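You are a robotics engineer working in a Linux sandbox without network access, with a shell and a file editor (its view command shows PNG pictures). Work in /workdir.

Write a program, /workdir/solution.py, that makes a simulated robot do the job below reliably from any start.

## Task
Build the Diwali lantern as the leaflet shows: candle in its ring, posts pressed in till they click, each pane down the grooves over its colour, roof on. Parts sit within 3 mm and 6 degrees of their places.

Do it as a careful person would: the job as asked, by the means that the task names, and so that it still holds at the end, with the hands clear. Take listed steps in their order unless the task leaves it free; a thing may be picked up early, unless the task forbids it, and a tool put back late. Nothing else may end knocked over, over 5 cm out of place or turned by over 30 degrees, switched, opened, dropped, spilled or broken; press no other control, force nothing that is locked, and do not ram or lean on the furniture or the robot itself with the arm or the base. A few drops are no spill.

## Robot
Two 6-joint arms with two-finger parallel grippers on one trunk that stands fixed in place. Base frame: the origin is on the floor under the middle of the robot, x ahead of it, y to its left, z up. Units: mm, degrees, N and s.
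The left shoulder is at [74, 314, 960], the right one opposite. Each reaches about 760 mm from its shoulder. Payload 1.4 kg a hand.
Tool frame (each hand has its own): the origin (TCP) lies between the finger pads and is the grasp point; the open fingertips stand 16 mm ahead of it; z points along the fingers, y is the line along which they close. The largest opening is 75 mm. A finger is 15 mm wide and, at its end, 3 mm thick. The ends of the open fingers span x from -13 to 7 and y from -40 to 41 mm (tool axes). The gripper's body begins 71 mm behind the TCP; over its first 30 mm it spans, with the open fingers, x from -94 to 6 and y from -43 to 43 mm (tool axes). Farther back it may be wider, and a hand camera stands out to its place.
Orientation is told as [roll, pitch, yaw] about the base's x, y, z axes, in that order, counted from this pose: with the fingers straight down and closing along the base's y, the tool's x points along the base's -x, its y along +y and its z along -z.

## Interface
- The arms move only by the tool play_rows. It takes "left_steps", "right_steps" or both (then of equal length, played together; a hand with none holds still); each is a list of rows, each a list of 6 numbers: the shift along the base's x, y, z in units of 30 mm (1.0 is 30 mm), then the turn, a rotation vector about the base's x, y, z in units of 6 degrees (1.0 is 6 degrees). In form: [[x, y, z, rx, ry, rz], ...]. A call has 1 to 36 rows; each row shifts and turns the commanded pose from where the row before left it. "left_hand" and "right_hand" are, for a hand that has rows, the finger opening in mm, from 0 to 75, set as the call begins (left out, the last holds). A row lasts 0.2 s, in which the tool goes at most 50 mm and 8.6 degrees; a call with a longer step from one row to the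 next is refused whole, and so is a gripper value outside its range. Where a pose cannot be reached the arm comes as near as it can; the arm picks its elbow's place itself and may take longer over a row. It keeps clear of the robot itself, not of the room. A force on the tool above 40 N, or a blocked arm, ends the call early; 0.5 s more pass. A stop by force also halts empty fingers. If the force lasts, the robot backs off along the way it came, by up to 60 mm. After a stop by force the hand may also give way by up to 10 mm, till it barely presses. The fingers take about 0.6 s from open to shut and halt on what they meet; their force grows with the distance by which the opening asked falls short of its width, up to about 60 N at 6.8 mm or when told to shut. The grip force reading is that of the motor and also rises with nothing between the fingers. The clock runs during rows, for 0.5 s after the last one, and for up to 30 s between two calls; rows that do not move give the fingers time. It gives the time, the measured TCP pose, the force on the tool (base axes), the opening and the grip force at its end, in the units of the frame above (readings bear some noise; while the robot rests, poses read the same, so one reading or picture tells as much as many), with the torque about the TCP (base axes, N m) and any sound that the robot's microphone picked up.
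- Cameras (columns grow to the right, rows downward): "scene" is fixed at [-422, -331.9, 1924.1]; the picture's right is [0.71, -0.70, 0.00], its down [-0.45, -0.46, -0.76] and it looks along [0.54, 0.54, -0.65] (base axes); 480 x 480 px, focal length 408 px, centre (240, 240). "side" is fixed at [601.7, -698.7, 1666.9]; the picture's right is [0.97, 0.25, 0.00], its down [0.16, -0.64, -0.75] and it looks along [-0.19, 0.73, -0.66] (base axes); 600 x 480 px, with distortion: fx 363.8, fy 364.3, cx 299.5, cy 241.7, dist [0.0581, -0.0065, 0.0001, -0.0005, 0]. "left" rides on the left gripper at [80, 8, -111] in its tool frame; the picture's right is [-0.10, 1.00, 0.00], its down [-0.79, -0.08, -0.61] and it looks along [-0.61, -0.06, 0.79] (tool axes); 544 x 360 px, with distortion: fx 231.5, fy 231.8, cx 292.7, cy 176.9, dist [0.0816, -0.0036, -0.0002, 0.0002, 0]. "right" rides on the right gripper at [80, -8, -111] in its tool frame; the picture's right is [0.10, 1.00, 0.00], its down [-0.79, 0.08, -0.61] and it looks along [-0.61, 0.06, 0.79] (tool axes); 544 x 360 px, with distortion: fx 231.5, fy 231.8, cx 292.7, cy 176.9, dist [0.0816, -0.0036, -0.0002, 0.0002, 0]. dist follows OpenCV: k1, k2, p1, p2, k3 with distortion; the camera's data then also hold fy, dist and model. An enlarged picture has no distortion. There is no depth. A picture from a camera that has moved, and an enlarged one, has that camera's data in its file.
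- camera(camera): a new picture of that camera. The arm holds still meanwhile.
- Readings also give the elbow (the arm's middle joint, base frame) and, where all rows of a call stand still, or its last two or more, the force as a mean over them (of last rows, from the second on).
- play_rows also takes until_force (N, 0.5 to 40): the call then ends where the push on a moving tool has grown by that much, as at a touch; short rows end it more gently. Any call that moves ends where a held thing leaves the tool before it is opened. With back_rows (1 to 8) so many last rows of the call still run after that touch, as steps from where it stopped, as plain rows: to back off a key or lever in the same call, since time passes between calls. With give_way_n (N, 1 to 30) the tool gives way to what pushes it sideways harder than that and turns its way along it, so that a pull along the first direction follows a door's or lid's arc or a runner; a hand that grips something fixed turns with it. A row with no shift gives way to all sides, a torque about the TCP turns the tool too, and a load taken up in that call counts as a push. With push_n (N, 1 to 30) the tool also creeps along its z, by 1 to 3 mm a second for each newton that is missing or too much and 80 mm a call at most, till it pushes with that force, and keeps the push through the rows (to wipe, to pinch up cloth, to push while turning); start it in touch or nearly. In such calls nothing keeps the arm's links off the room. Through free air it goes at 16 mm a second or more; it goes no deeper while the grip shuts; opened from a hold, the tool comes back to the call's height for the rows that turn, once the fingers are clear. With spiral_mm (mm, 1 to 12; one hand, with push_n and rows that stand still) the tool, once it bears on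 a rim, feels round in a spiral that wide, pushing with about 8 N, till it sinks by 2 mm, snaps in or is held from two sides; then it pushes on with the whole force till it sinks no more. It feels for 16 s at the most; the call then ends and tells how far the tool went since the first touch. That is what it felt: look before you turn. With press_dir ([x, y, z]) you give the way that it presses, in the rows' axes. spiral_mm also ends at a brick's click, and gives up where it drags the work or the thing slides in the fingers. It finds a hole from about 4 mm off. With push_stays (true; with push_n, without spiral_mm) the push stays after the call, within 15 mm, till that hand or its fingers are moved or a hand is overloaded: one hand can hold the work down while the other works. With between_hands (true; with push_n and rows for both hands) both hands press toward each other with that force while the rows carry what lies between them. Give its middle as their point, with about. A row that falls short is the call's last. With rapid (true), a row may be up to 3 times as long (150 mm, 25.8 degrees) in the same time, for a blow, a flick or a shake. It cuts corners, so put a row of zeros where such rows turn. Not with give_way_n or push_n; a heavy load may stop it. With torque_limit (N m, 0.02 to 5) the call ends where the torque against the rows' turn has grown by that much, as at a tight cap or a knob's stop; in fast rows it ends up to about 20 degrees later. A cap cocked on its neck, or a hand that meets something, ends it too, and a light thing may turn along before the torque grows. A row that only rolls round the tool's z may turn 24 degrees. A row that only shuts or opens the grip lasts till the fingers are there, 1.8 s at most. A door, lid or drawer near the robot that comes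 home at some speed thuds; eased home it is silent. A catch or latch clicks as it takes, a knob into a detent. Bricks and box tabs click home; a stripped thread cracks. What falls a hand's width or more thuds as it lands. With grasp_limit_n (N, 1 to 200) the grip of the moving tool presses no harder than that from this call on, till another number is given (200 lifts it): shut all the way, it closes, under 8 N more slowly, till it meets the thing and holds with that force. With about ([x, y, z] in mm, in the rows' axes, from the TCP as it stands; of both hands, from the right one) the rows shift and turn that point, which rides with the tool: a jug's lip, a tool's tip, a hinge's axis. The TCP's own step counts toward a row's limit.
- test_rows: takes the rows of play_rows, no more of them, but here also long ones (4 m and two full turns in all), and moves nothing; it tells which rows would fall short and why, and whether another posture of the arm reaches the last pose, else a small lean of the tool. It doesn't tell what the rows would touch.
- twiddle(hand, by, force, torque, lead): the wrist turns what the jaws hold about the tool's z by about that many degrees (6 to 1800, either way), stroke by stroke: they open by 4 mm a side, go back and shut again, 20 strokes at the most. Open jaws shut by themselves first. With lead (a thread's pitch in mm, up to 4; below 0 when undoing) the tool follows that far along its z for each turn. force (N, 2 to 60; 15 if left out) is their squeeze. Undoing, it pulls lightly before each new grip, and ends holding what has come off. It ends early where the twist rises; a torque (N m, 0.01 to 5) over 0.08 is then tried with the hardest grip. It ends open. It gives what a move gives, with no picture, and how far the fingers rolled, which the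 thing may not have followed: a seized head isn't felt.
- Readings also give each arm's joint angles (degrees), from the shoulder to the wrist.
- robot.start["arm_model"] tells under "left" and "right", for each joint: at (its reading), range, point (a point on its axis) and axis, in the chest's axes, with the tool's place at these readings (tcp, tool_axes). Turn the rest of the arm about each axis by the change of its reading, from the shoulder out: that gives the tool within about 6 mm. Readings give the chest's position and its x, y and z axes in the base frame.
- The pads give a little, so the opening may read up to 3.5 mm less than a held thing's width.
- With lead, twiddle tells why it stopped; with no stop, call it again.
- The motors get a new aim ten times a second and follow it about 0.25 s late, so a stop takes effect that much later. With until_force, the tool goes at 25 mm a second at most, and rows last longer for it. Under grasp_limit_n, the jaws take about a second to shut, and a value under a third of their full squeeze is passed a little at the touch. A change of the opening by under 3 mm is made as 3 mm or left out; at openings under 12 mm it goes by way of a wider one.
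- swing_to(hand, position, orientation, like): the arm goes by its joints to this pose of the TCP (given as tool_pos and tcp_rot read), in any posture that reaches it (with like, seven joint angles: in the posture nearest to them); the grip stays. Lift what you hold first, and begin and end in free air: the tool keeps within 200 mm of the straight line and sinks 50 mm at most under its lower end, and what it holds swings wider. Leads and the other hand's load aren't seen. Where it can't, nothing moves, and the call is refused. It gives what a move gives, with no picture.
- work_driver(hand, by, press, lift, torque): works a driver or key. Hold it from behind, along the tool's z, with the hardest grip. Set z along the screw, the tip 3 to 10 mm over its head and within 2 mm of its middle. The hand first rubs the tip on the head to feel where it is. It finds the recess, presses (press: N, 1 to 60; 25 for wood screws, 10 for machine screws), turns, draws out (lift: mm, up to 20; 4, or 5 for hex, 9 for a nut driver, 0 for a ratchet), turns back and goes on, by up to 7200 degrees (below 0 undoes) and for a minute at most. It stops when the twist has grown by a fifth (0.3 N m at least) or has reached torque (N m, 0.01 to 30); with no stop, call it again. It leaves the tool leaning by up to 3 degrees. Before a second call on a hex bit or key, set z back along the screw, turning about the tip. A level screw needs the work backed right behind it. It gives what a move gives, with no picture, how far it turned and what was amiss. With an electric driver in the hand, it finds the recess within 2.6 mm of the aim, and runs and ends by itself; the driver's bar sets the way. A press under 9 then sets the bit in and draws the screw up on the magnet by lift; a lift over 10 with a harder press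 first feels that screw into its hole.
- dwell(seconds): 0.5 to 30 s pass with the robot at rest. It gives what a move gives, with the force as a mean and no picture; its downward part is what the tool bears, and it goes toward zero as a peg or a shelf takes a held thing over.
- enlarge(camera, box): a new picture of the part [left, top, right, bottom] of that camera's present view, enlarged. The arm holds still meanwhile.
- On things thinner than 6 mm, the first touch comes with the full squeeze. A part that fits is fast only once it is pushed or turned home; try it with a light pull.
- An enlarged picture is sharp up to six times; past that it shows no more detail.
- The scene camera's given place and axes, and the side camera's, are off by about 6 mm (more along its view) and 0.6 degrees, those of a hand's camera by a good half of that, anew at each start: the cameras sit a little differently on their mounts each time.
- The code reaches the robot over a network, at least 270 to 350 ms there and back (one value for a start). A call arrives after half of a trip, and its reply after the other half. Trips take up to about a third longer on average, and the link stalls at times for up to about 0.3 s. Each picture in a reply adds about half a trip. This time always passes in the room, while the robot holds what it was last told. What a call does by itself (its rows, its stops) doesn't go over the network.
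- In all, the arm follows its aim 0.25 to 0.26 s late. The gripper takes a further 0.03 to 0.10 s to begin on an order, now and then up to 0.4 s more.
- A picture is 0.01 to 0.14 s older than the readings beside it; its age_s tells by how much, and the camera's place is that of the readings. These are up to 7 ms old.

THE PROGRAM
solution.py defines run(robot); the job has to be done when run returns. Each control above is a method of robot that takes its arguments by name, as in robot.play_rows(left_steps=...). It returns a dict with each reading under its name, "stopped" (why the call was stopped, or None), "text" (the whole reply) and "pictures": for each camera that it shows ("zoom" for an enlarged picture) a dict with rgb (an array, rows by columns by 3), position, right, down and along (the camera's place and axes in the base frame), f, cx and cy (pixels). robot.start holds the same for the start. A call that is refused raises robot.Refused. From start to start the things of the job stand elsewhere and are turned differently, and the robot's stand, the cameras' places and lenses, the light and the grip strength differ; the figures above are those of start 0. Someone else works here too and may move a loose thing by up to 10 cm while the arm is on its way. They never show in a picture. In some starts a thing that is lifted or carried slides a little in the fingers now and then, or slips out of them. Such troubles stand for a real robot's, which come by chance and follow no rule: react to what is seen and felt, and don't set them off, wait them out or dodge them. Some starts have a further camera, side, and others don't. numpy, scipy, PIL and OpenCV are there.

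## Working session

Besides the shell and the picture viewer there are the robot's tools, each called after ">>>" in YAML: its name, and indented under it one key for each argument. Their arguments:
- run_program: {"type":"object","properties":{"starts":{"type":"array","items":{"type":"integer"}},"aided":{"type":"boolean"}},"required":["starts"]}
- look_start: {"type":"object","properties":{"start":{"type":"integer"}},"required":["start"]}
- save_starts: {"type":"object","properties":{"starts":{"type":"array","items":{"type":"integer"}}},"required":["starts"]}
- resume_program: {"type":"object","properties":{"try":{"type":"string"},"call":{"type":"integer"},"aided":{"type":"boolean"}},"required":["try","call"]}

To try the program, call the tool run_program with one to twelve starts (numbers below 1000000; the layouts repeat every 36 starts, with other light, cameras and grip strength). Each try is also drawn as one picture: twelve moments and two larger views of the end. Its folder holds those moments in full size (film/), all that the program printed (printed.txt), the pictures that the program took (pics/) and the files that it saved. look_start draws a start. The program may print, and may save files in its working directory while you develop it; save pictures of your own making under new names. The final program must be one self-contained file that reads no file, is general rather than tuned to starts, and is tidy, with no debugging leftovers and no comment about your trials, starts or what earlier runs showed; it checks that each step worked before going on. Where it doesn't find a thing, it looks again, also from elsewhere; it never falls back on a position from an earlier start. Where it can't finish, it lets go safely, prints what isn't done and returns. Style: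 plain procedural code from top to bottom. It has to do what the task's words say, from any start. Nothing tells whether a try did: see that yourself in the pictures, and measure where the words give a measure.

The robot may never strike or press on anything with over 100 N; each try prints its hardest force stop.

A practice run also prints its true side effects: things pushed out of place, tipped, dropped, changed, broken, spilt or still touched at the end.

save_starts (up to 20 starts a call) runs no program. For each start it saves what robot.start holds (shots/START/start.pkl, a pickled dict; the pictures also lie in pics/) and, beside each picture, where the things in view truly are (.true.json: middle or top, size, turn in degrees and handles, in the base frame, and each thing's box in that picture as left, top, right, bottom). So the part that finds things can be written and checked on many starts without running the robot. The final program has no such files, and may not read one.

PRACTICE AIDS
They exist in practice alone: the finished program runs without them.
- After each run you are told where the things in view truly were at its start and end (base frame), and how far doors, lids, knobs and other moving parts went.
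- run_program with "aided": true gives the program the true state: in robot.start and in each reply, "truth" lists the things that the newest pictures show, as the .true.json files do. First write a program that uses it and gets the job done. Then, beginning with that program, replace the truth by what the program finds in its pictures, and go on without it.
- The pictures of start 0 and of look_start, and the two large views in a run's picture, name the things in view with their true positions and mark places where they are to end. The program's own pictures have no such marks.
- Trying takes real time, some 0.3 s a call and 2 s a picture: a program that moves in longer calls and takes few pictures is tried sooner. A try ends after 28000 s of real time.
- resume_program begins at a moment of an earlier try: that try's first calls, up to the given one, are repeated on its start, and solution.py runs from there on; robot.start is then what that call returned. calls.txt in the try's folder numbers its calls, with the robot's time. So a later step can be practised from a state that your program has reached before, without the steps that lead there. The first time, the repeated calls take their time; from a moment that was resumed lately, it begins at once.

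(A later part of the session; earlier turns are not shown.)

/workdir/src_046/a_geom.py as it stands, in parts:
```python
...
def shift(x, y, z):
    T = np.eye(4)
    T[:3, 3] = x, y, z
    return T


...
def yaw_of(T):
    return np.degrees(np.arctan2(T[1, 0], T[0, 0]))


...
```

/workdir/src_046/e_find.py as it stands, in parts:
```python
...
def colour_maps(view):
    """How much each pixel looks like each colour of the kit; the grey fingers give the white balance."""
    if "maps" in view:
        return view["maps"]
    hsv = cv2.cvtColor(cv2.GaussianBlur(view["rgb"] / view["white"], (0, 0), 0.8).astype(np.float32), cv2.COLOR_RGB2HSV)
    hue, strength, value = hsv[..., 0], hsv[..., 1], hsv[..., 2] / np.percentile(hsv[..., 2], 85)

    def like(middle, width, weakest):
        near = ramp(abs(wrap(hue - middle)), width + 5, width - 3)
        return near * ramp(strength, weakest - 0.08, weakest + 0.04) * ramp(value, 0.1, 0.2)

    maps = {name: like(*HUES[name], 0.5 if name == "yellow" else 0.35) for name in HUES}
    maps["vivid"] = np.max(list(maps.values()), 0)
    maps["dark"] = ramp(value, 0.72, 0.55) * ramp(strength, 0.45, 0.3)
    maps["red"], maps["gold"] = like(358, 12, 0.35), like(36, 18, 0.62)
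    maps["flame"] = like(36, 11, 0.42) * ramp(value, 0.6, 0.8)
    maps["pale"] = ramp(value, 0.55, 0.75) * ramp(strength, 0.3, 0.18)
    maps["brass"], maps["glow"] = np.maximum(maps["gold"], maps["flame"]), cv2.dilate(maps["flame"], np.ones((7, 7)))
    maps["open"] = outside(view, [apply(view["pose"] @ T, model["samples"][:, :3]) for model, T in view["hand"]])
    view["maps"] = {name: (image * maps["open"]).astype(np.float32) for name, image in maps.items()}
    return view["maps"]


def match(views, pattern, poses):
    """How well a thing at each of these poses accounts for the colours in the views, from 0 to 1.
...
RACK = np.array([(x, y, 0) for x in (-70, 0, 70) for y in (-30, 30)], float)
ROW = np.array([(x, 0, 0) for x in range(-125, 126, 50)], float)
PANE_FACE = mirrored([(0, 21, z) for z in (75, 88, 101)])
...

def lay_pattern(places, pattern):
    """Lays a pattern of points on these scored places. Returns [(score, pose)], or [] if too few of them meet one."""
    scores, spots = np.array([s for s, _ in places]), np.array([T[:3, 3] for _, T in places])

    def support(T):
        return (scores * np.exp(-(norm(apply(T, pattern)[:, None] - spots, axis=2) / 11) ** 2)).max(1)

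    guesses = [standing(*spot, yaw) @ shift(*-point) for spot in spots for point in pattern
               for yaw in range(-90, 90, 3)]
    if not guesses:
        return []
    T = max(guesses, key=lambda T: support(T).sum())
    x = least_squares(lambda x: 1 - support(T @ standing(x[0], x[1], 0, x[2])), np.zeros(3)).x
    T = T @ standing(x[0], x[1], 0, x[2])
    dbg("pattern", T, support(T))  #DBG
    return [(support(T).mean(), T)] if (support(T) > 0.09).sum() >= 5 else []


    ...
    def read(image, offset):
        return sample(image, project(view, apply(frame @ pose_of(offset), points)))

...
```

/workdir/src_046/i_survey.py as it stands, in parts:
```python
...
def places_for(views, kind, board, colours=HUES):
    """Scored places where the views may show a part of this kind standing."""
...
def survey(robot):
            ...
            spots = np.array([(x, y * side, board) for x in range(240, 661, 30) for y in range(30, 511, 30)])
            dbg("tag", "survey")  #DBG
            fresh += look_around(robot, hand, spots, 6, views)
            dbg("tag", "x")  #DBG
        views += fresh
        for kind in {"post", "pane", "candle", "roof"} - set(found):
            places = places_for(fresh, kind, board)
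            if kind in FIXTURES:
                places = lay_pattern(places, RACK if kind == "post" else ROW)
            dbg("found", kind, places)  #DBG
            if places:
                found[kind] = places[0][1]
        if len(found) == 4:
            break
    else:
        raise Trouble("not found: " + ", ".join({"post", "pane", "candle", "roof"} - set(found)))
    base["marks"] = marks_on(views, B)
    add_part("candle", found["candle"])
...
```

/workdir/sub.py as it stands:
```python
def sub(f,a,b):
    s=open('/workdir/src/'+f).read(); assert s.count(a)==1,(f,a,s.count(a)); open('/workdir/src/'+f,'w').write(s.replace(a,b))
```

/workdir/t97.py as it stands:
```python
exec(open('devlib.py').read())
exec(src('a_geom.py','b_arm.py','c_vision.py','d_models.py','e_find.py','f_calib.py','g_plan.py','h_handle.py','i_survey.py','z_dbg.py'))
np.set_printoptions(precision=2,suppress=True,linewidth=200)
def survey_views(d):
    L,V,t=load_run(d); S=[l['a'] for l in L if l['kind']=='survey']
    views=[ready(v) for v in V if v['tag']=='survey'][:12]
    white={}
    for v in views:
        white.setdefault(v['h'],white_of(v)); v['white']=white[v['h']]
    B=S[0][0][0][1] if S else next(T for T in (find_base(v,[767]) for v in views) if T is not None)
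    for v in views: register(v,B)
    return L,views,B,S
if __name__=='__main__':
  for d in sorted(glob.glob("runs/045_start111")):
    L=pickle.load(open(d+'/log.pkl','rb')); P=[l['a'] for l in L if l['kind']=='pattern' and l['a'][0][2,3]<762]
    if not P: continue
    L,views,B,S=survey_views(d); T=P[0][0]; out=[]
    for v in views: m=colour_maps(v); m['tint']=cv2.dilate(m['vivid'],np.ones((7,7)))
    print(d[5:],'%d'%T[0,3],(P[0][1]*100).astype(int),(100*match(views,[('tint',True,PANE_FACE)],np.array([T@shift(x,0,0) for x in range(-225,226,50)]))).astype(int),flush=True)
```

```bash
cd /workdir && python - <<'E'
from sub import sub
sub('e_find.py','''def lay_pattern(places, pattern):
    """Lays a pattern of points on these scored places. Returns [(score, pose)], or [] if too few of them meet one."""
''','''def lay_pattern(places, pattern, fewest):
    """Lays a pattern of points on these scored places. Returns [(score, pose)], or [] if too few of them meet one."""
''')
sub('e_find.py','''(support(T) > 0.09).sum() >= 5 else []
''','''(support(T) > 0.09).sum() >= fewest else []


def lay_row(views, places):
    """Lays the row of panes on these places, and slides it by whole slots till each shows colour, if only edge-on."""
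    rows = [T @ shift(50 * k, 0, 0) for _, T in lay_pattern(places, ROW, 3) for k in range(-3, 4)]
    slots = np.array([shift(*spot) for spot in ROW])
    scored = [(match(views, [("tint", True, PANE_FACE)], T @ slots).min(), T) for T in rows]
    return sorted((row for row in scored if row[0] > 0.45), key=lambda row: -row[0])
''')
sub('e_find.py','''    maps["brass"], maps["glow"] = np.maximum(maps["gold"], maps["flame"]), cv2.dilate(maps["flame"], np.ones((7, 7)))
''','''    maps["brass"] = np.maximum(maps["gold"], maps["flame"])
    maps["glow"], maps["tint"] = [cv2.dilate(maps[name], np.ones((7, 7))) for name in ("flame", "vivid")]
''')
sub('i_survey.py','''                places = lay_pattern(places, RACK if kind == "post" else ROW)
''','''                places = lay_pattern(places, RACK, 5) if kind == "post" else lay_row(fresh, places)
''')
E
cat > t98.py <<'E'
exec(open('t97.py').read().split("if __name__")[0])
for d in ['runs/045_start111','runs/044_start70','runs/044_start69','runs/044_start63']:
    L,views,B,S=survey_views(d); print(d,[(round(s,2),T[:3,3].round(),round(yaw_of(T),1)) for s,T in lay_row(views,places_for(views,'pane',B[2,3]-14))])
E
python t98.py; ./mk.sh; python final.py
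```

```text
runs/045_start111 [(np.float64(0.66), array([368., -82., 751.]), np.float64(1.4))]
runs/044_start70 [(np.float64(0.74), array([427., -86., 749.]), np.float64(0.2))]
runs/044_start69 [(np.float64(0.59), array([ 408., -244.,  753.]), np.float64(-1.3))]
runs/044_start63 [(np.float64(0.64), array([ 373., -280.,  755.]), np.float64(0.0))]
1952 solution.py
unused run
undefined set()
1904 lines; {100: 185, 110: 85, 120: 0, 130: 0, 140: 0}
```

>>> run_program:
  starts: [111,119,120,121,122,124,125,126,128,129,130,131]

```text
start 111: the program ran to its end; ended at 880 s after 466 calls; force stops 0; side effects: none; picture: runs/046_start111/film.png
truly, at the start (base frame, mm): lantern base middle [320.0, 122.0, 764.0], turned -1.0 degrees; battery candle middle [285.0, 410.0, 784.0], turned 160.0 degrees; pink lantern pane middle [243.0, -88.0, 807.0], turned -90.0 degrees; yellow lantern pane middle [343.0, -88.0, 807.0], turned -90.0 degrees; green lantern pane middle [393.0, -88.0, 807.0], turned -90.0 degrees; pink lantern pane middle [443.0, -88.0, 807.0], turned -90.0 degrees; yellow lantern pane middle [493.0, -88.0, 807.0], turned -90.0 degrees; green lantern pane middle [293.0, -88.0, 807.0], turned -90.0 degrees; lantern roof middle [378.0, -296.0, 790.0], turned -104.0 degrees; lantern post middle [297.0, 247.0, 818.0], turned -90.0 degrees; lantern post middle [367.0, 247.0, 818.0], turned -90.0 degrees; lantern post middle [437.0, 247.0, 818.0], turned -90.0 degrees; lantern post middle [297.0, 307.0, 818.0], turned -90.0 degrees; lantern post middle [367.0, 307.0, 818.0], turned -90.0 degrees; lantern post middle [437.0, 307.0, 818.0], turned -90.0 degrees; cream parts board middle [367.0, 77.0, 759.0], turned -90.0 degrees
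truly, at the end (base frame, mm): lantern base middle [341.0, 58.0, 764.0], turned -13.0 degrees; battery candle middle [342.0, 58.0, 798.0], turned 103.0 degrees; pink lantern pane middle [299.0, 15.0, 821.0], turned -43.0 degrees; yellow lantern pane middle [358.0, 0.0, 821.0], turned 16.0 degrees; green lantern pane middle [400.0, 44.0, 821.0], turned -104.0 degrees; pink lantern pane middle [383.0, 103.0, 821.0], turned -44.0 degrees; yellow lantern pane middle [324.0, 117.0, 821.0], turned 17.0 degrees; green lantern pane middle [283.0, 73.0, 821.0], turned -103.0 degrees; lantern roof middle [341.0, 59.0, 907.0], turned -74.0 degrees; lantern post middle [408.0, 78.0, 818.0], turned -13.0 degrees; lantern post middle [358.0, 127.0, 818.0], turned -13.0 degrees; lantern post middle [291.0, 107.0, 818.0], turned -74.0 degrees; lantern post middle [392.0, 10.0, 818.0], turned 166.0 degrees; lantern post middle [325.0, -10.0, 818.0], turned 106.0 degrees; lantern post middle [274.0, 38.0, 818.0], turned 106.0 degrees; teacloth middle [395.0, 583.0, 768.0], its own corners [[362.0, 568.0, 745.0], [431.0, 512.0, 746.0], [475.0, 652.0, 746.0], [305.0, 635.0, 746.0]], 29% lying open
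Trying again: the candle is not where it was
The lantern is built.

start 119: the program ran to its end; ended at 807 s after 442 calls; force stops 0; side effects: none; picture: runs/046_start119/film.png
truly, at the start (base frame, mm): lantern base middle [511.0, -8.0, 764.0], turned 88.0 degrees; battery candle middle [362.0, 360.0, 784.0], turned -112.0 degrees; pink lantern pane middle [344.0, -149.0, 807.0], turned -90.0 degrees; yellow lantern pane middle [444.0, -149.0, 807.0], turned -90.0 degrees; green lantern pane middle [494.0, -148.0, 807.0], turned -90.0 degrees; pink lantern pane middle [544.0, -148.0, 807.0], turned -90.0 degrees; yellow lantern pane middle [594.0, -148.0, 807.0], turned -90.0 degrees; green lantern pane middle [394.0, -149.0, 807.0], turned -90.0 degrees; lantern roof middle [495.0, -282.0, 790.0], turned 16.0 degrees; lantern post middle [397.0, 186.0, 818.0], turned -90.0 degrees; lantern post middle [467.0, 186.0, 818.0], turned -90.0 degrees; lantern post middle [537.0, 187.0, 818.0], turned -90.0 degrees; lantern post middle [397.0, 246.0, 818.0], turned -90.0 degrees; lantern post middle [467.0, 246.0, 818.0], turned -90.0 degrees; lantern post middle [537.0, 247.0, 818.0], turned -90.0 degrees; teacloth middle [495.0, 533.0, 768.0], its own corners [[462.0, 518.0, 745.0], [531.0, 462.0, 746.0], [575.0, 602.0, 746.0], [405.0, 585.0, 746.0]], 29% lying open
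truly, at the end (base frame, mm): lantern base middle [387.0, 2.0, 764.0], turned 99.0 degrees; battery candle middle [387.0, 3.0, 798.0], turned -164.0 degrees; pink lantern pane middle [331.0, 24.0, 821.0], turned -111.0 degrees; yellow lantern pane middle [339.0, -36.0, 821.0], turned -51.0 degrees; green lantern pane middle [378.0, 61.0, 821.0], turned 9.0 degrees; pink lantern pane middle [443.0, -19.0, 821.0], turned -111.0 degrees; yellow lantern pane middle [434.0, 41.0, 821.0], turned -51.0 degrees; green lantern pane middle [397.0, -58.0, 821.0], turned 9.0 degrees; lantern roof middle [387.0, 3.0, 907.0], turned 39.0 degrees; lantern post middle [456.0, 13.0, 818.0], turned -81.0 degrees; lantern post middle [412.0, 67.0, 818.0], turned -81.0 degrees; lantern post middle [343.0, 56.0, 818.0], turned -81.0 degrees; lantern post middle [431.0, -52.0, 818.0], turned -21.0 degrees; lantern post middle [362.0, -63.0, 818.0], turned -81.0 degrees; lantern post middle [318.0, -9.0, 818.0], turned -82.0 degrees; teacloth middle [495.0, 533.0, 768.0], its own corners [[462.0, 518.0, 745.0], [531.0, 462.0, 746.0], [575.0, 602.0, 746.0], [405.0, 585.0, 746.0]], 29% lying open
The lantern is built.

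start 120: the program ran to its end; ended at 775 s after 439 calls; force stops 0; side effects: none; picture: runs/046_start120/film.png
truly, at the start (base frame, mm): lantern base middle [504.0, 35.0, 764.0], turned 111.0 degrees; battery candle middle [408.0, 379.0, 784.0], turned 100.0 degrees; pink lantern pane middle [346.0, -136.0, 807.0], turned -90.0 degrees; yellow lantern pane middle [446.0, -136.0, 807.0], turned -90.0 degrees; green lantern pane middle [496.0, -136.0, 807.0], turned -90.0 degrees; pink lantern pane middle [546.0, -136.0, 807.0], turned -90.0 degrees; yellow lantern pane middle [596.0, -136.0, 807.0], turned -90.0 degrees; green lantern pane middle [396.0, -136.0, 807.0], turned -90.0 degrees; lantern roof middle [353.0, -270.0, 790.0], turned 115.0 degrees; lantern post middle [401.0, 199.0, 818.0], turned -90.0 degrees; lantern post middle [471.0, 199.0, 818.0], turned -90.0 degrees; lantern post middle [541.0, 199.0, 818.0], turned -90.0 degrees; lantern post middle [401.0, 259.0, 818.0], turned -90.0 degrees; lantern post middle [471.0, 259.0, 818.0], turned -90.0 degrees; lantern post middle [541.0, 259.0, 818.0], turned -90.0 degrees; cream parts board middle [471.0, 29.0, 759.0], turned -90.0 degrees
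truly, at the end (base frame, mm): lantern base middle [397.0, 15.0, 764.0], turned 99.0 degrees; battery candle middle [397.0, 15.0, 798.0], turned 51.0 degrees; pink lantern pane middle [340.0, 37.0, 821.0], turned -111.0 degrees; yellow lantern pane middle [349.0, -23.0, 821.0], turned -52.0 degrees; green lantern pane middle [388.0, 75.0, 821.0], turned 9.0 degrees; pink lantern pane middle [453.0, -7.0, 821.0], turned -112.0 degrees; yellow lantern pane middle [444.0, 53.0, 821.0], turned -51.0 degrees; green lantern pane middle [405.0, -44.0, 821.0], turned 9.0 degrees; lantern roof middle [396.0, 16.0, 907.0], turned 99.0 degrees; lantern post middle [466.0, 26.0, 818.0], turned -82.0 degrees; lantern post middle [422.0, 80.0, 818.0], turned -81.0 degrees; lantern post middle [353.0, 70.0, 818.0], turned -81.0 degrees; lantern post middle [440.0, -39.0, 818.0], turned -21.0 degrees; lantern post middle [371.0, -50.0, 818.0], turned -81.0 degrees; lantern post middle [328.0, 5.0, 818.0], turned -82.0 degrees; teacloth middle [495.0, 533.0, 768.0], its own corners [[462.0, 518.0, 745.0], [531.0, 462.0, 746.0], [575.0, 602.0, 746.0], [405.0, 585.0, 746.0]], 29% lying open
The lantern is built.

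start 121: the program ran to its end; ended at 881 s after 474 calls; force stops 0; side effects: none; picture: runs/046_start121/film.png
truly, at the start (base frame, mm): lantern base middle [469.0, -84.0, 764.0], turned -50.0 degrees; battery candle middle [485.0, 244.0, 784.0], turned -42.0 degrees; pink lantern pane middle [396.0, -286.0, 807.0], turned -90.0 degrees; yellow lantern pane middle [496.0, -286.0, 807.0], turned -90.0 degrees; green lantern pane middle [546.0, -286.0, 807.0], turned -90.0 degrees; pink lantern pane middle [596.0, -286.0, 807.0], turned -90.0 degrees; yellow lantern pane middle [646.0, -286.0, 807.0], turned -90.0 degrees; green lantern pane middle [446.0, -286.0, 807.0], turned -90.0 degrees; lantern roof middle [576.0, -467.0, 790.0], turned -95.0 degrees; lantern post middle [451.0, 49.0, 818.0], turned -90.0 degrees; lantern post middle [521.0, 49.0, 818.0], turned -90.0 degrees; lantern post middle [591.0, 49.0, 818.0], turned -90.0 degrees; lantern post middle [451.0, 109.0, 818.0], turned -90.0 degrees; lantern post middle [521.0, 109.0, 818.0], turned -90.0 degrees; lantern post middle [591.0, 109.0, 818.0], turned -90.0 degrees; teacloth middle [545.0, 383.0, 768.0], its own corners [[512.0, 368.0, 745.0], [581.0, 312.0, 746.0], [625.0, 452.0, 746.0], [455.0, 435.0, 746.0]], 29% lying open
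truly, at the end (base frame, mm): lantern base middle [442.0, -84.0, 764.0], turned -34.0 degrees; battery candle middle [442.0, -84.0, 798.0], turned -91.0 degrees; pink lantern pane middle [387.0, -110.0, 821.0], turned -65.0 degrees; yellow lantern pane middle [438.0, -144.0, 821.0], turned -5.0 degrees; green lantern pane middle [492.0, -118.0, 821.0], turned -124.0 degrees; pink lantern pane middle [497.0, -58.0, 821.0], turned -64.0 degrees; yellow lantern pane middle [447.0, -23.0, 821.0], turned -4.0 degrees; green lantern pane middle [392.0, -50.0, 821.0], turned -124.0 degrees; lantern roof middle [442.0, -83.0, 907.0], turned -35.0 degrees; lantern post middle [512.0, -89.0, 818.0], turned -94.0 degrees; lantern post middle [482.0, -26.0, 818.0], turned -94.0 degrees; lantern post middle [412.0, -21.0, 818.0], turned -95.0 degrees; lantern post middle [472.0, -147.0, 818.0], turned -34.0 degrees; lantern post middle [402.0, -142.0, 818.0], turned -93.0 degrees; lantern post middle [372.0, -78.0, 818.0], turned -94.0 degrees; teacloth middle [545.0, 383.0, 768.0], its own corners [[512.0, 368.0, 745.0], [581.0, 312.0, 746.0], [625.0, 452.0, 746.0], [455.0, 435.0, 746.0]], 29% lying open
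The lantern is built.

start 122: the program ran to its end; ended at 875 s after 491 calls; force stops 0; side effects: none; picture: runs/046_start122/film.png
truly, at the start (base frame, mm): lantern base middle [424.0, 33.0, 764.0], turned -76.0 degrees; battery candle middle [402.0, 285.0, 784.0], turned -37.0 degrees; pink lantern pane middle [346.0, -186.0, 807.0], turned -90.0 degrees; yellow lantern pane middle [446.0, -186.0, 807.0], turned -90.0 degrees; green lantern pane middle [496.0, -186.0, 807.0], turned -90.0 degrees; pink lantern pane middle [546.0, -186.0, 807.0], turned -90.0 degrees; yellow lantern pane middle [596.0, -186.0, 807.0], turned -90.0 degrees; green lantern pane middle [396.0, -186.0, 807.0], turned -90.0 degrees; lantern roof middle [510.0, -349.0, 790.0], turned 165.0 degrees; lantern post middle [401.0, 149.0, 818.0], turned -90.0 degrees; lantern post middle [471.0, 149.0, 818.0], turned -90.0 degrees; lantern post middle [541.0, 149.0, 818.0], turned -90.0 degrees; lantern post middle [401.0, 209.0, 818.0], turned -90.0 degrees; lantern post middle [471.0, 209.0, 818.0], turned -90.0 degrees; lantern post middle [541.0, 209.0, 818.0], turned -90.0 degrees; teacloth middle [495.0, 483.0, 768.0], its own corners [[462.0, 468.0, 745.0], [531.0, 412.0, 746.0], [575.0, 552.0, 746.0], [405.0, 535.0, 746.0]], 29% lying open
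truly, at the end (base frame, mm): lantern base middle [390.0, 1.0, 764.0], turned -84.0 degrees; battery candle middle [391.0, 1.0, 798.0], turned -122.0 degrees; pink lantern pane middle [446.0, -24.0, 821.0], turned -114.0 degrees; yellow lantern pane middle [341.0, -34.0, 821.0], turned -54.0 degrees; green lantern pane middle [384.0, 61.0, 821.0], turned 6.0 degrees; pink lantern pane middle [335.0, 25.0, 821.0], turned -114.0 degrees; yellow lantern pane middle [439.0, 36.0, 821.0], turned -55.0 degrees; green lantern pane middle [396.0, -59.0, 821.0], turned 6.0 degrees; lantern roof middle [390.0, 1.0, 907.0], turned -144.0 degrees; lantern post middle [460.0, 8.0, 818.0], turned -84.0 degrees; lantern post middle [419.0, 65.0, 818.0], turned -85.0 degrees; lantern post middle [350.0, 58.0, 818.0], turned -85.0 degrees; lantern post middle [431.0, -56.0, 818.0], turned -25.0 degrees; lantern post middle [361.0, -63.0, 818.0], turned -85.0 degrees; lantern post middle [321.0, -6.0, 818.0], turned -145.0 degrees; teacloth middle [495.0, 483.0, 768.0], its own corners [[462.0, 468.0, 745.0], [531.0, 412.0, 746.0], [575.0, 552.0, 746.0], [405.0, 535.0, 746.0]], 29% lying open
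Trying again: a move was cut short: stopped in row 7 (left hand): the held thing left the tool; the commanded pose is now the measured one
The lantern is built.

start 124: the program ran to its end; ended at 820 s after 465 calls; force stops 0; side effects: none; picture: runs/046_start124/film.png
truly, at the start (base frame, mm): lantern base middle [355.0, -79.0, 764.0], turned -47.0 degrees; battery candle middle [354.0, 171.0, 784.0], turned -180.0 degrees; pink lantern pane middle [296.0, -286.0, 807.0], turned -90.0 degrees; yellow lantern pane middle [396.0, -286.0, 807.0], turned -90.0 degrees; green lantern pane middle [446.0, -286.0, 807.0], turned -90.0 degrees; pink lantern pane middle [496.0, -286.0, 807.0], turned -90.0 degrees; yellow lantern pane middle [546.0, -286.0, 807.0], turned -90.0 degrees; green lantern pane middle [346.0, -286.0, 807.0], turned -90.0 degrees; lantern roof middle [408.0, -409.0, 790.0], turned 175.0 degrees; lantern post middle [351.0, 49.0, 818.0], turned -90.0 degrees; lantern post middle [421.0, 49.0, 818.0], turned -90.0 degrees; lantern post middle [491.0, 49.0, 818.0], turned -90.0 degrees; lantern post middle [351.0, 109.0, 818.0], turned -90.0 degrees; lantern post middle [421.0, 109.0, 818.0], turned -90.0 degrees; lantern post middle [491.0, 109.0, 818.0], turned -90.0 degrees; teacloth middle [445.0, 383.0, 768.0], its own corners [[412.0, 368.0, 745.0], [481.0, 312.0, 746.0], [525.0, 452.0, 746.0], [355.0, 435.0, 746.0]], 29% lying open
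truly, at the end (base frame, mm): lantern base middle [341.0, -80.0, 764.0], turned -28.0 degrees; battery candle middle [342.0, -81.0, 798.0], turned 78.0 degrees; pink lantern pane middle [290.0, -112.0, 821.0], turned -59.0 degrees; yellow lantern pane middle [344.0, -141.0, 821.0], turned 2.0 degrees; green lantern pane middle [395.0, -108.0, 821.0], turned -118.0 degrees; pink lantern pane middle [393.0, -48.0, 821.0], turned -58.0 degrees; yellow lantern pane middle [340.0, -20.0, 821.0], turned 2.0 degrees; green lantern pane middle [288.0, -52.0, 821.0], turned -118.0 degrees; lantern roof middle [341.0, -79.0, 907.0], turned -148.0 degrees; lantern post middle [411.0, -78.0, 818.0], turned -88.0 degrees; lantern post middle [374.0, -18.0, 818.0], turned -89.0 degrees; lantern post middle [304.0, -21.0, 818.0], turned -88.0 degrees; lantern post middle [378.0, -140.0, 818.0], turned -28.0 degrees; lantern post middle [308.0, -142.0, 818.0], turned -88.0 degrees; lantern post middle [271.0, -82.0, 818.0], turned -88.0 degrees; teacloth middle [445.0, 383.0, 768.0], its own corners [[412.0, 368.0, 745.0], [481.0, 312.0, 746.0], [525.0, 452.0, 746.0], [355.0, 435.0, 746.0]], 29% lying open
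The lantern is built.

start 125: the program ran to its end; ended at 826 s after 444 calls; force stops 0; side effects: none; picture: runs/046_start125/film.png
truly, at the start (base frame, mm): lantern base middle [480.0, 84.0, 764.0], turned 98.0 degrees; battery candle middle [420.0, 382.0, 784.0], turned 165.0 degrees; pink lantern pane middle [346.0, -136.0, 807.0], turned -90.0 degrees; yellow lantern pane middle [446.0, -136.0, 807.0], turned -90.0 degrees; green lantern pane middle [496.0, -136.0, 807.0], turned -90.0 degrees; pink lantern pane middle [546.0, -136.0, 807.0], turned -90.0 degrees; yellow lantern pane middle [596.0, -136.0, 807.0], turned -90.0 degrees; green lantern pane middle [396.0, -136.0, 807.0], turned -90.0 degrees; lantern roof middle [459.0, -345.0, 790.0], turned 135.0 degrees; lantern post middle [401.0, 199.0, 818.0], turned -90.0 degrees; lantern post middle [471.0, 199.0, 818.0], turned -90.0 degrees; lantern post middle [541.0, 199.0, 818.0], turned -90.0 degrees; lantern post middle [401.0, 259.0, 818.0], turned -90.0 degrees; lantern post middle [471.0, 259.0, 818.0], turned -90.0 degrees; lantern post middle [541.0, 259.0, 818.0], turned -90.0 degrees; teacloth middle [495.0, 533.0, 768.0], its own corners [[462.0, 518.0, 745.0], [531.0, 462.0, 746.0], [575.0, 602.0, 746.0], [405.0, 585.0, 746.0]], 29% lying open
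truly, at the end (base frame, mm): lantern base middle [392.0, 15.0, 764.0], turned 98.0 degrees; battery candle middle [393.0, 14.0, 798.0], turned 117.0 degrees; pink lantern pane middle [337.0, 37.0, 821.0], turned -112.0 degrees; yellow lantern pane middle [344.0, -23.0, 821.0], turned -52.0 degrees; green lantern pane middle [384.0, 75.0, 821.0], turned 8.0 degrees; pink lantern pane middle [449.0, -8.0, 821.0], turned -112.0 degrees; yellow lantern pane middle [440.0, 52.0, 821.0], turned -52.0 degrees; green lantern pane middle [401.0, -45.0, 821.0], turned 8.0 degrees; lantern roof middle [392.0, 15.0, 907.0], turned 158.0 degrees; lantern post middle [462.0, 25.0, 818.0], turned -81.0 degrees; lantern post middle [418.0, 80.0, 818.0], turned -82.0 degrees; lantern post middle [349.0, 70.0, 818.0], turned -82.0 degrees; lantern post middle [436.0, -40.0, 818.0], turned -22.0 degrees; lantern post middle [367.0, -50.0, 818.0], turned -82.0 degrees; lantern post middle [323.0, 5.0, 818.0], turned -82.0 degrees; teacloth middle [495.0, 533.0, 768.0], its own corners [[462.0, 518.0, 745.0], [531.0, 462.0, 746.0], [575.0, 602.0, 746.0], [405.0, 585.0, 746.0]], 29% lying open
The lantern is built.

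start 126: the program ran to its end; ended at 780 s after 432 calls; force stops 0; side effects: none; picture: runs/046_start126/film.png
truly, at the start (base frame, mm): lantern base middle [454.0, 87.0, 764.0], turned 89.0 degrees; battery candle middle [411.0, 382.0, 784.0], turned 5.0 degrees; pink lantern pane middle [396.0, -136.0, 807.0], turned -90.0 degrees; yellow lantern pane middle [496.0, -136.0, 807.0], turned -90.0 degrees; green lantern pane middle [546.0, -136.0, 807.0], turned -90.0 degrees; pink lantern pane middle [596.0, -136.0, 807.0], turned -90.0 degrees; yellow lantern pane middle [646.0, -136.0, 807.0], turned -90.0 degrees; green lantern pane middle [446.0, -136.0, 807.0], turned -90.0 degrees; lantern roof middle [403.0, -289.0, 790.0], turned -171.0 degrees; lantern post middle [451.0, 199.0, 818.0], turned -90.0 degrees; lantern post middle [521.0, 199.0, 818.0], turned -90.0 degrees; lantern post middle [591.0, 199.0, 818.0], turned -90.0 degrees; lantern post middle [451.0, 259.0, 818.0], turned -90.0 degrees; lantern post middle [521.0, 259.0, 818.0], turned -90.0 degrees; lantern post middle [591.0, 259.0, 818.0], turned -90.0 degrees; teacloth middle [545.0, 533.0, 768.0], its own corners [[512.0, 518.0, 745.0], [581.0, 462.0, 746.0], [625.0, 602.0, 746.0], [455.0, 585.0, 746.0]], 29% lying open
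truly, at the end (base frame, mm): lantern base middle [439.0, 17.0, 764.0], turned 96.0 degrees; battery candle middle [440.0, 17.0, 798.0], turned -51.0 degrees; pink lantern pane middle [384.0, 42.0, 821.0], turned -114.0 degrees; yellow lantern pane middle [390.0, -18.0, 821.0], turned -54.0 degrees; green lantern pane middle [434.0, 77.0, 821.0], turned 6.0 degrees; pink lantern pane middle [494.0, -8.0, 821.0], turned -114.0 degrees; yellow lantern pane middle [488.0, 53.0, 821.0], turned -54.0 degrees; green lantern pane middle [445.0, -43.0, 821.0], turned 6.0 degrees; lantern roof middle [440.0, 17.0, 907.0], turned -144.0 degrees; lantern post middle [509.0, 24.0, 818.0], turned -84.0 degrees; lantern post middle [468.0, 81.0, 818.0], turned -84.0 degrees; lantern post middle [398.0, 74.0, 818.0], turned -84.0 degrees; lantern post middle [480.0, -40.0, 818.0], turned -85.0 degrees; lantern post middle [410.0, -47.0, 818.0], turned -84.0 degrees; lantern post middle [370.0, 10.0, 818.0], turned -84.0 degrees; teacloth middle [545.0, 533.0, 768.0], its own corners [[512.0, 518.0, 745.0], [581.0, 462.0, 746.0], [625.0, 602.0, 746.0], [455.0, 585.0, 746.0]], 29% lying open
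The lantern is built.

start 128: the program ran to its end; ended at 803 s after 449 calls; force stops 0; side effects: none; picture: runs/046_start128/film.png
truly, at the start (base frame, mm): lantern base middle [432.0, -17.0, 764.0], turned -23.0 degrees; battery candle middle [423.0, 318.0, 784.0], turned -56.0 degrees; pink lantern pane middle [396.0, -186.0, 807.0], turned -90.0 degrees; yellow lantern pane middle [496.0, -186.0, 807.0], turned -90.0 degrees; green lantern pane middle [546.0, -186.0, 807.0], turned -90.0 degrees; pink lantern pane middle [596.0, -186.0, 807.0], turned -90.0 degrees; yellow lantern pane middle [646.0, -186.0, 807.0], turned -90.0 degrees; green lantern pane middle [446.0, -186.0, 807.0], turned -90.0 degrees; lantern roof middle [505.0, -381.0, 790.0], turned -144.0 degrees; lantern post middle [451.0, 149.0, 818.0], turned -90.0 degrees; lantern post middle [521.0, 149.0, 818.0], turned -90.0 degrees; lantern post middle [591.0, 149.0, 818.0], turned -90.0 degrees; lantern post middle [451.0, 209.0, 818.0], turned -90.0 degrees; lantern post middle [521.0, 209.0, 818.0], turned -90.0 degrees; lantern post middle [591.0, 209.0, 818.0], turned -90.0 degrees; teacloth middle [545.0, 483.0, 768.0], its own corners [[512.0, 468.0, 745.0], [581.0, 412.0, 746.0], [625.0, 552.0, 746.0], [455.0, 535.0, 746.0]], 29% lying open
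truly, at the end (base frame, mm): lantern base middle [433.0, 1.0, 764.0], turned -26.0 degrees; battery candle middle [433.0, 1.0, 798.0], turned -97.0 degrees; pink lantern pane middle [382.0, -31.0, 821.0], turned -56.0 degrees; yellow lantern pane middle [437.0, -59.0, 821.0], turned 4.0 degrees; green lantern pane middle [487.0, -25.0, 821.0], turned -117.0 degrees; pink lantern pane middle [483.0, 35.0, 821.0], turned -56.0 degrees; yellow lantern pane middle [429.0, 62.0, 821.0], turned 4.0 degrees; green lantern pane middle [378.0, 28.0, 821.0], turned -117.0 degrees; lantern roof middle [432.0, 2.0, 907.0], turned -87.0 degrees; lantern post middle [502.0, 6.0, 818.0], turned -87.0 degrees; lantern post middle [464.0, 64.0, 818.0], turned -87.0 degrees; lantern post middle [394.0, 60.0, 818.0], turned -87.0 degrees; lantern post middle [471.0, -57.0, 818.0], turned -27.0 degrees; lantern post middle [401.0, -61.0, 818.0], turned -87.0 degrees; lantern post middle [363.0, -3.0, 818.0], turned -146.0 degrees; teacloth middle [545.0, 483.0, 768.0], its own corners [[512.0, 468.0, 745.0], [581.0, 412.0, 746.0], [625.0, 552.0, 746.0], [455.0, 535.0, 746.0]], 29% lying open
The lantern is built.

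start 129: the program ran to its end; ended at 761 s after 439 calls; force stops 0; side effects: none; picture: runs/046_start129/film.png
truly, at the start (base frame, mm): lantern base middle [309.0, 55.0, 764.0], turned 40.0 degrees; battery candle middle [319.0, 371.0, 784.0], turned -95.0 degrees; pink lantern pane middle [246.0, -136.0, 807.0], turned -90.0 degrees; yellow lantern pane middle [346.0, -136.0, 807.0], turned -90.0 degrees; green lantern pane middle [396.0, -136.0, 807.0], turned -90.0 degrees; pink lantern pane middle [446.0, -136.0, 807.0], turned -90.0 degrees; yellow lantern pane middle [496.0, -136.0, 807.0], turned -90.0 degrees; green lantern pane middle [296.0, -136.0, 807.0], turned -90.0 degrees; lantern roof middle [296.0, -306.0, 790.0], turned 146.0 degrees; lantern post middle [301.0, 199.0, 818.0], turned -90.0 degrees; lantern post middle [371.0, 199.0, 818.0], turned -90.0 degrees; lantern post middle [441.0, 199.0, 818.0], turned -90.0 degrees; lantern post middle [301.0, 259.0, 818.0], turned -90.0 degrees; lantern post middle [371.0, 259.0, 818.0], turned -90.0 degrees; lantern post middle [441.0, 259.0, 818.0], turned -90.0 degrees; cream parts board middle [371.0, 29.0, 759.0], turned -90.0 degrees
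truly, at the end (base frame, mm): lantern base middle [350.0, 16.0, 764.0], turned 44.0 degrees; battery candle middle [350.0, 15.0, 798.0], turned -69.0 degrees; pink lantern pane middle [364.0, -43.0, 821.0], turned 14.0 degrees; yellow lantern pane middle [291.0, 32.0, 821.0], turned -106.0 degrees; green lantern pane middle [393.0, 58.0, 821.0], turned -46.0 degrees; pink lantern pane middle [335.0, 74.0, 821.0], turned 14.0 degrees; yellow lantern pane middle [408.0, -1.0, 821.0], turned -106.0 degrees; green lantern pane middle [306.0, -26.0, 821.0], turned -46.0 degrees; lantern roof middle [349.0, 16.0, 907.0], turned 104.0 degrees; lantern post middle [418.0, 32.0, 818.0], turned -16.0 degrees; lantern post middle [369.0, 83.0, 818.0], turned -76.0 degrees; lantern post middle [301.0, 66.0, 818.0], turned -136.0 degrees; lantern post middle [398.0, -35.0, 818.0], turned -16.0 degrees; lantern post middle [330.0, -52.0, 818.0], turned -76.0 degrees; lantern post middle [282.0, -1.0, 818.0], turned -136.0 degrees; teacloth middle [395.0, 533.0, 768.0], its own corners [[362.0, 518.0, 745.0], [431.0, 462.0, 746.0], [475.0, 602.0, 746.0], [305.0, 585.0, 746.0]], 29% lying open
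The lantern is built.

start 130: the program ran to its end; ended at 818 s after 455 calls; force stops 0; side effects: none; picture: runs/046_start130/film.png
truly, at the start (base frame, mm): lantern base middle [501.0, 100.0, 764.0], turned -96.0 degrees; battery candle middle [433.0, 358.0, 784.0], turned -121.0 degrees; pink lantern pane middle [396.0, -136.0, 807.0], turned -90.0 degrees; yellow lantern pane middle [496.0, -136.0, 807.0], turned -90.0 degrees; green lantern pane middle [546.0, -136.0, 807.0], turned -90.0 degrees; pink lantern pane middle [596.0, -136.0, 807.0], turned -90.0 degrees; yellow lantern pane middle [646.0, -136.0, 807.0], turned -90.0 degrees; green lantern pane middle [446.0, -136.0, 807.0], turned -90.0 degrees; lantern roof middle [516.0, -297.0, 790.0], turned 89.0 degrees; lantern post middle [451.0, 199.0, 818.0], turned -90.0 degrees; lantern post middle [521.0, 199.0, 818.0], turned -90.0 degrees; lantern post middle [591.0, 199.0, 818.0], turned -90.0 degrees; lantern post middle [451.0, 259.0, 818.0], turned -90.0 degrees; lantern post middle [521.0, 259.0, 818.0], turned -90.0 degrees; lantern post middle [591.0, 259.0, 818.0], turned -90.0 degrees; teacloth middle [545.0, 533.0, 768.0], its own corners [[512.0, 518.0, 745.0], [581.0, 462.0, 746.0], [625.0, 602.0, 746.0], [455.0, 585.0, 746.0]], 29% lying open
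truly, at the end (base frame, mm): lantern base middle [438.0, 13.0, 764.0], turned -88.0 degrees; battery candle middle [439.0, 13.0, 798.0], turned -177.0 degrees; pink lantern pane middle [385.0, 42.0, 821.0], turned -118.0 degrees; yellow lantern pane middle [387.0, -19.0, 821.0], turned -58.0 degrees; green lantern pane middle [436.0, 73.0, 821.0], turned 1.0 degrees; pink lantern pane middle [492.0, -15.0, 821.0], turned -118.0 degrees; yellow lantern pane middle [489.0, 46.0, 821.0], turned -58.0 degrees; green lantern pane middle [441.0, -48.0, 821.0], turned 2.0 degrees; lantern roof middle [438.0, 13.0, 907.0], turned 92.0 degrees; lantern post middle [508.0, 15.0, 818.0], turned -88.0 degrees; lantern post middle [471.0, 75.0, 818.0], turned -88.0 degrees; lantern post middle [401.0, 72.0, 818.0], turned -88.0 degrees; lantern post middle [475.0, -46.0, 818.0], turned -88.0 degrees; lantern post middle [405.0, -49.0, 818.0], turned -88.0 degrees; lantern post middle [368.0, 11.0, 818.0], turned -88.0 degrees; teacloth middle [545.0, 533.0, 768.0], its own corners [[512.0, 518.0, 745.0], [581.0, 462.0, 746.0], [625.0, 602.0, 746.0], [455.0, 585.0, 746.0]], 29% lying open
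The lantern is built.

start 131: the program ran to its end; ended at 757 s after 439 calls; force stops 0; side effects: none; picture: runs/046_start131/film.png
truly, at the start (base frame, mm): lantern base middle [399.0, 69.0, 764.0], turned 161.0 degrees; battery candle middle [439.0, 377.0, 784.0], turned -48.0 degrees; pink lantern pane middle [346.0, -136.0, 807.0], turned -90.0 degrees; yellow lantern pane middle [446.0, -136.0, 807.0], turned -90.0 degrees; green lantern pane middle [496.0, -136.0, 807.0], turned -90.0 degrees; pink lantern pane middle [546.0, -136.0, 807.0], turned -90.0 degrees; yellow lantern pane middle [596.0, -136.0, 807.0], turned -90.0 degrees; green lantern pane middle [396.0, -136.0, 807.0], turned -90.0 degrees; lantern roof middle [501.0, -291.0, 790.0], turned -164.0 degrees; lantern post middle [401.0, 199.0, 818.0], turned -90.0 degrees; lantern post middle [471.0, 199.0, 818.0], turned -90.0 degrees; lantern post middle [541.0, 199.0, 818.0], turned -90.0 degrees; lantern post middle [401.0, 259.0, 818.0], turned -90.0 degrees; lantern post middle [471.0, 259.0, 818.0], turned -90.0 degrees; lantern post middle [541.0, 259.0, 818.0], turned -90.0 degrees; cream parts board middle [471.0, 29.0, 759.0], turned -90.0 degrees
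truly, at the end (base frame, mm): lantern base middle [388.0, 10.0, 764.0], turned 158.0 degrees; battery candle middle [388.0, 10.0, 798.0], turned -99.0 degrees; pink lantern pane middle [340.0, -27.0, 821.0], turned -52.0 degrees; yellow lantern pane middle [396.0, -49.0, 821.0], turned 8.0 degrees; green lantern pane middle [444.0, -12.0, 821.0], turned -112.0 degrees; pink lantern pane middle [436.0, 48.0, 821.0], turned -52.0 degrees; yellow lantern pane middle [379.0, 70.0, 821.0], turned 8.0 degrees; green lantern pane middle [331.0, 33.0, 821.0], turned -112.0 degrees; lantern roof middle [388.0, 11.0, 907.0], turned -142.0 degrees; lantern post middle [457.0, 20.0, 818.0], turned -82.0 degrees; lantern post middle [414.0, 75.0, 818.0], turned -82.0 degrees; lantern post middle [344.0, 66.0, 818.0], turned -82.0 degrees; lantern post middle [431.0, -45.0, 818.0], turned -22.0 degrees; lantern post middle [362.0, -54.0, 818.0], turned -82.0 degrees; lantern post middle [318.0, 1.0, 818.0], turned -82.0 degrees; teacloth middle [495.0, 533.0, 768.0], its own corners [[462.0, 518.0, 745.0], [531.0, 462.0, 746.0], [575.0, 602.0, 746.0], [405.0, 585.0, 746.0]], 29% lying open
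The lantern is built.
```

```bash
cd /workdir; ls; ls src; cat final.py; wc -l src/*
```

```text
basefit.py
dev.py
devlib.py
final.py
final_out.py
good_028.py
good_031.py
kin.py
lay.py
lib0.py
lib1.py
lib2.py
mk.sh
mont.py
new1.py
new2.py
p1.py
p2.py
p3.py
p4.py
p5.py
pics
probe_hand.py
probe_pics.py
probe_zoom.py
px.py
px.tmp
px2.py
px3.py
px4.py
runs
shots
show.py
solution.py
src
src_036
src_038
src_042
src_044
src_045
src_046
src_old1
start0
sub.py
t1.py
t10.py
t11.py
t12.py
t13.py
t14.py
t15.py
t16.py
t17.py
t18.py
t19.py
t2.py
t20.py
t21.py
t22.py
t23.py
t24.py
t25.py
t26.py
t27.py
t28.py
t29.py
t3.py
t30.py
t31.py
t32.py
t33.py
t34.py
t4.py
t40.py
t41.py
t42.py
t43.py
t44.py
t45.py
t46.py
t47.py
t48.py
t49.py
t5.py
t50.py
t51.py
t52.py
t53.py
t54.py
t55.py
t56.py
t57.py
t58.py
t6.py
t60.py
t61.py
t62.py
t63.py
t64.py
t65.py
t66.py
t67.py
t68.py
t69.py
t7.py
t70.py
t71.py
t72.py
t73.py
t74.py
t75.py
t76.py
t77.py
t78.py
t79.py
t8.py
t80.py
t81.py
t82.py
t83.py
t84.py
t85.py
t86.py
t87.py
t88.py
t89.py
t9.py
t90.py
t91.py
t92.py
t93.py
t94.py
t95.py
t96.py
t97.py
t98.py
v
wrap.py
a_geom.py
b_arm.py
c_vision.py
d_models.py
e_find.py
f_calib.py
g_plan.py
h_handle.py
i_survey.py
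i_troubles.py
j_job.py
z_dbg.py
import glob,ast,re
s=''.join(open(f).read() for f in sorted(glob.glob('/workdir/src/[a-j]_*.py')))
s='\n'.join(l for l in s.split('\n') if not l.endswith('#DBG')).rstrip()+'\n'
open('/workdir/final_out.py','w').write(s)
t=ast.parse(s)
loads=[n.id for n in ast.walk(t) if isinstance(n,ast.Name) and isinstance(n.ctx,ast.Load)]
for n in t.body:
    names=[n.name] if isinstance(n,(ast.FunctionDef,ast.ClassDef)) else [x.id for g in getattr(n,'targets',[]) for x in ast.walk(g) if isinstance(x,ast.Name)]
    for a in names:
        if a not in loads: print('unused',a)
    if isinstance(n,ast.FunctionDef):
        ld={x.id for x in ast.walk(n) if isinstance(x,ast.Name) and isinstance(x.ctx,ast.Load)}
        st={x.id for x in ast.walk(n) if isinstance(x,ast.Name) and isinstance(x.ctx,ast.Store)}|{x.arg for x in ast.walk(n) if isinstance(x,ast.arg)}
        if st-ld-{'_'}: print(n.name,'unused locals',st-ld-{'_'})
import builtins
defined={x.id for x in ast.walk(t) if isinstance(x,ast.Name) and isinstance(x.ctx,ast.Store)}|{x.arg for x in ast.walk(t) if isinstance(x,ast.arg)}|{n.name for n in ast.walk(t) if isinstance(n,(ast.FunctionDef,ast.ClassDef,ast.ExceptHandler))}|{(a.asname or a.name) for n in ast.walk(t) if isinstance(n,(ast.Import,ast.ImportFrom)) for a in n.names}|set(dir(builtins))
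print('undefined',set(loads)-defined)
L=s.split('\n'); print(len(L),'lines;',{w:sum(len(l)>w for l in L) for w in (100,110,120,130,140)})
   76 src/a_geom.py
  188 src/b_arm.py
  196 src/c_vision.py
  100 src/d_models.py
  205 src/e_find.py
   46 src/f_calib.py
  172 src/g_plan.py
  359 src/h_handle.py
  159 src/i_survey.py
  305 src/i_troubles.py
  130 src/j_job.py
   16 src/z_dbg.py
 1952 total
```

```bash
cd /workdir; ls runs | tail -30; cat show.py
```

```text
044_start65
044_start67
044_start69
044_start70
044_start71
044_start72
045_start109
045_start110
045_start111
045_start112
045_start113
045_start114
045_start115
045_start116
045_start117
045_start118
045_start63
045_start65
046_start111
046_start119
046_start120
046_start121
046_start122
046_start124
046_start125
046_start126
046_start128
046_start129
046_start130
046_start131
import sys,pickle,numpy as np,glob
np.set_printoptions(precision=1,suppress=True,linewidth=200)
exec(open('/workdir/src/a_geom.py').read())
d=sorted(glob.glob('/workdir/runs/'+sys.argv[1]+'*'))[0]; kinds=sys.argv[2].split(',') if len(sys.argv)>2 else None
L=pickle.load(open(d+'/log.pkl','rb')); n=0
def f(a):
    if isinstance(a,np.ndarray) and a.shape==(4,4): return 'P(%.1f %.1f %.1f y%.1f l%.1f)'%(*a[:3,3],yaw_of(a),lean_of(a))
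    if isinstance(a,np.ndarray): return str(a.round(2)) if a.size<20 else '[%d rms %.2f]'%(a.size,np.sqrt((a**2).mean()))
    if isinstance(a,float): return '%.2f'%a
    return str(a)[:200]
lo,hi=(int(sys.argv[3]),int(sys.argv[4])) if len(sys.argv)>4 else (0,10**9)
for l in L:
    k=l['kind']
    if k in('play','look'): n+=1
    if not lo<=n<=hi: continue
    if k=='play':
        r=l['r']; h=l['h']
        if (kinds and 'play' in kinds) or r['stopped'] or 'heard' in r['text'] or 'out of reach' in r['text']:
            print(n,'play',h,'t%.0f'%r['time_s'],l['tool'][:3,3],'F',np.array(r[h+'_ft_force']),'w',r[h+'_grip_width'],r['stopped'],[x for x in r['text'].splitlines() if x.startswith('heard') or 'out of reach' in x])
    elif k=='look':
        if kinds and 'look' in kinds: print(n,'look',l['h'],l['id'])
    elif k not in('truth','tag') and (not kinds or k in kinds or 'all' in kinds): print(n,k,*[f(a) for a in l['a']])
```

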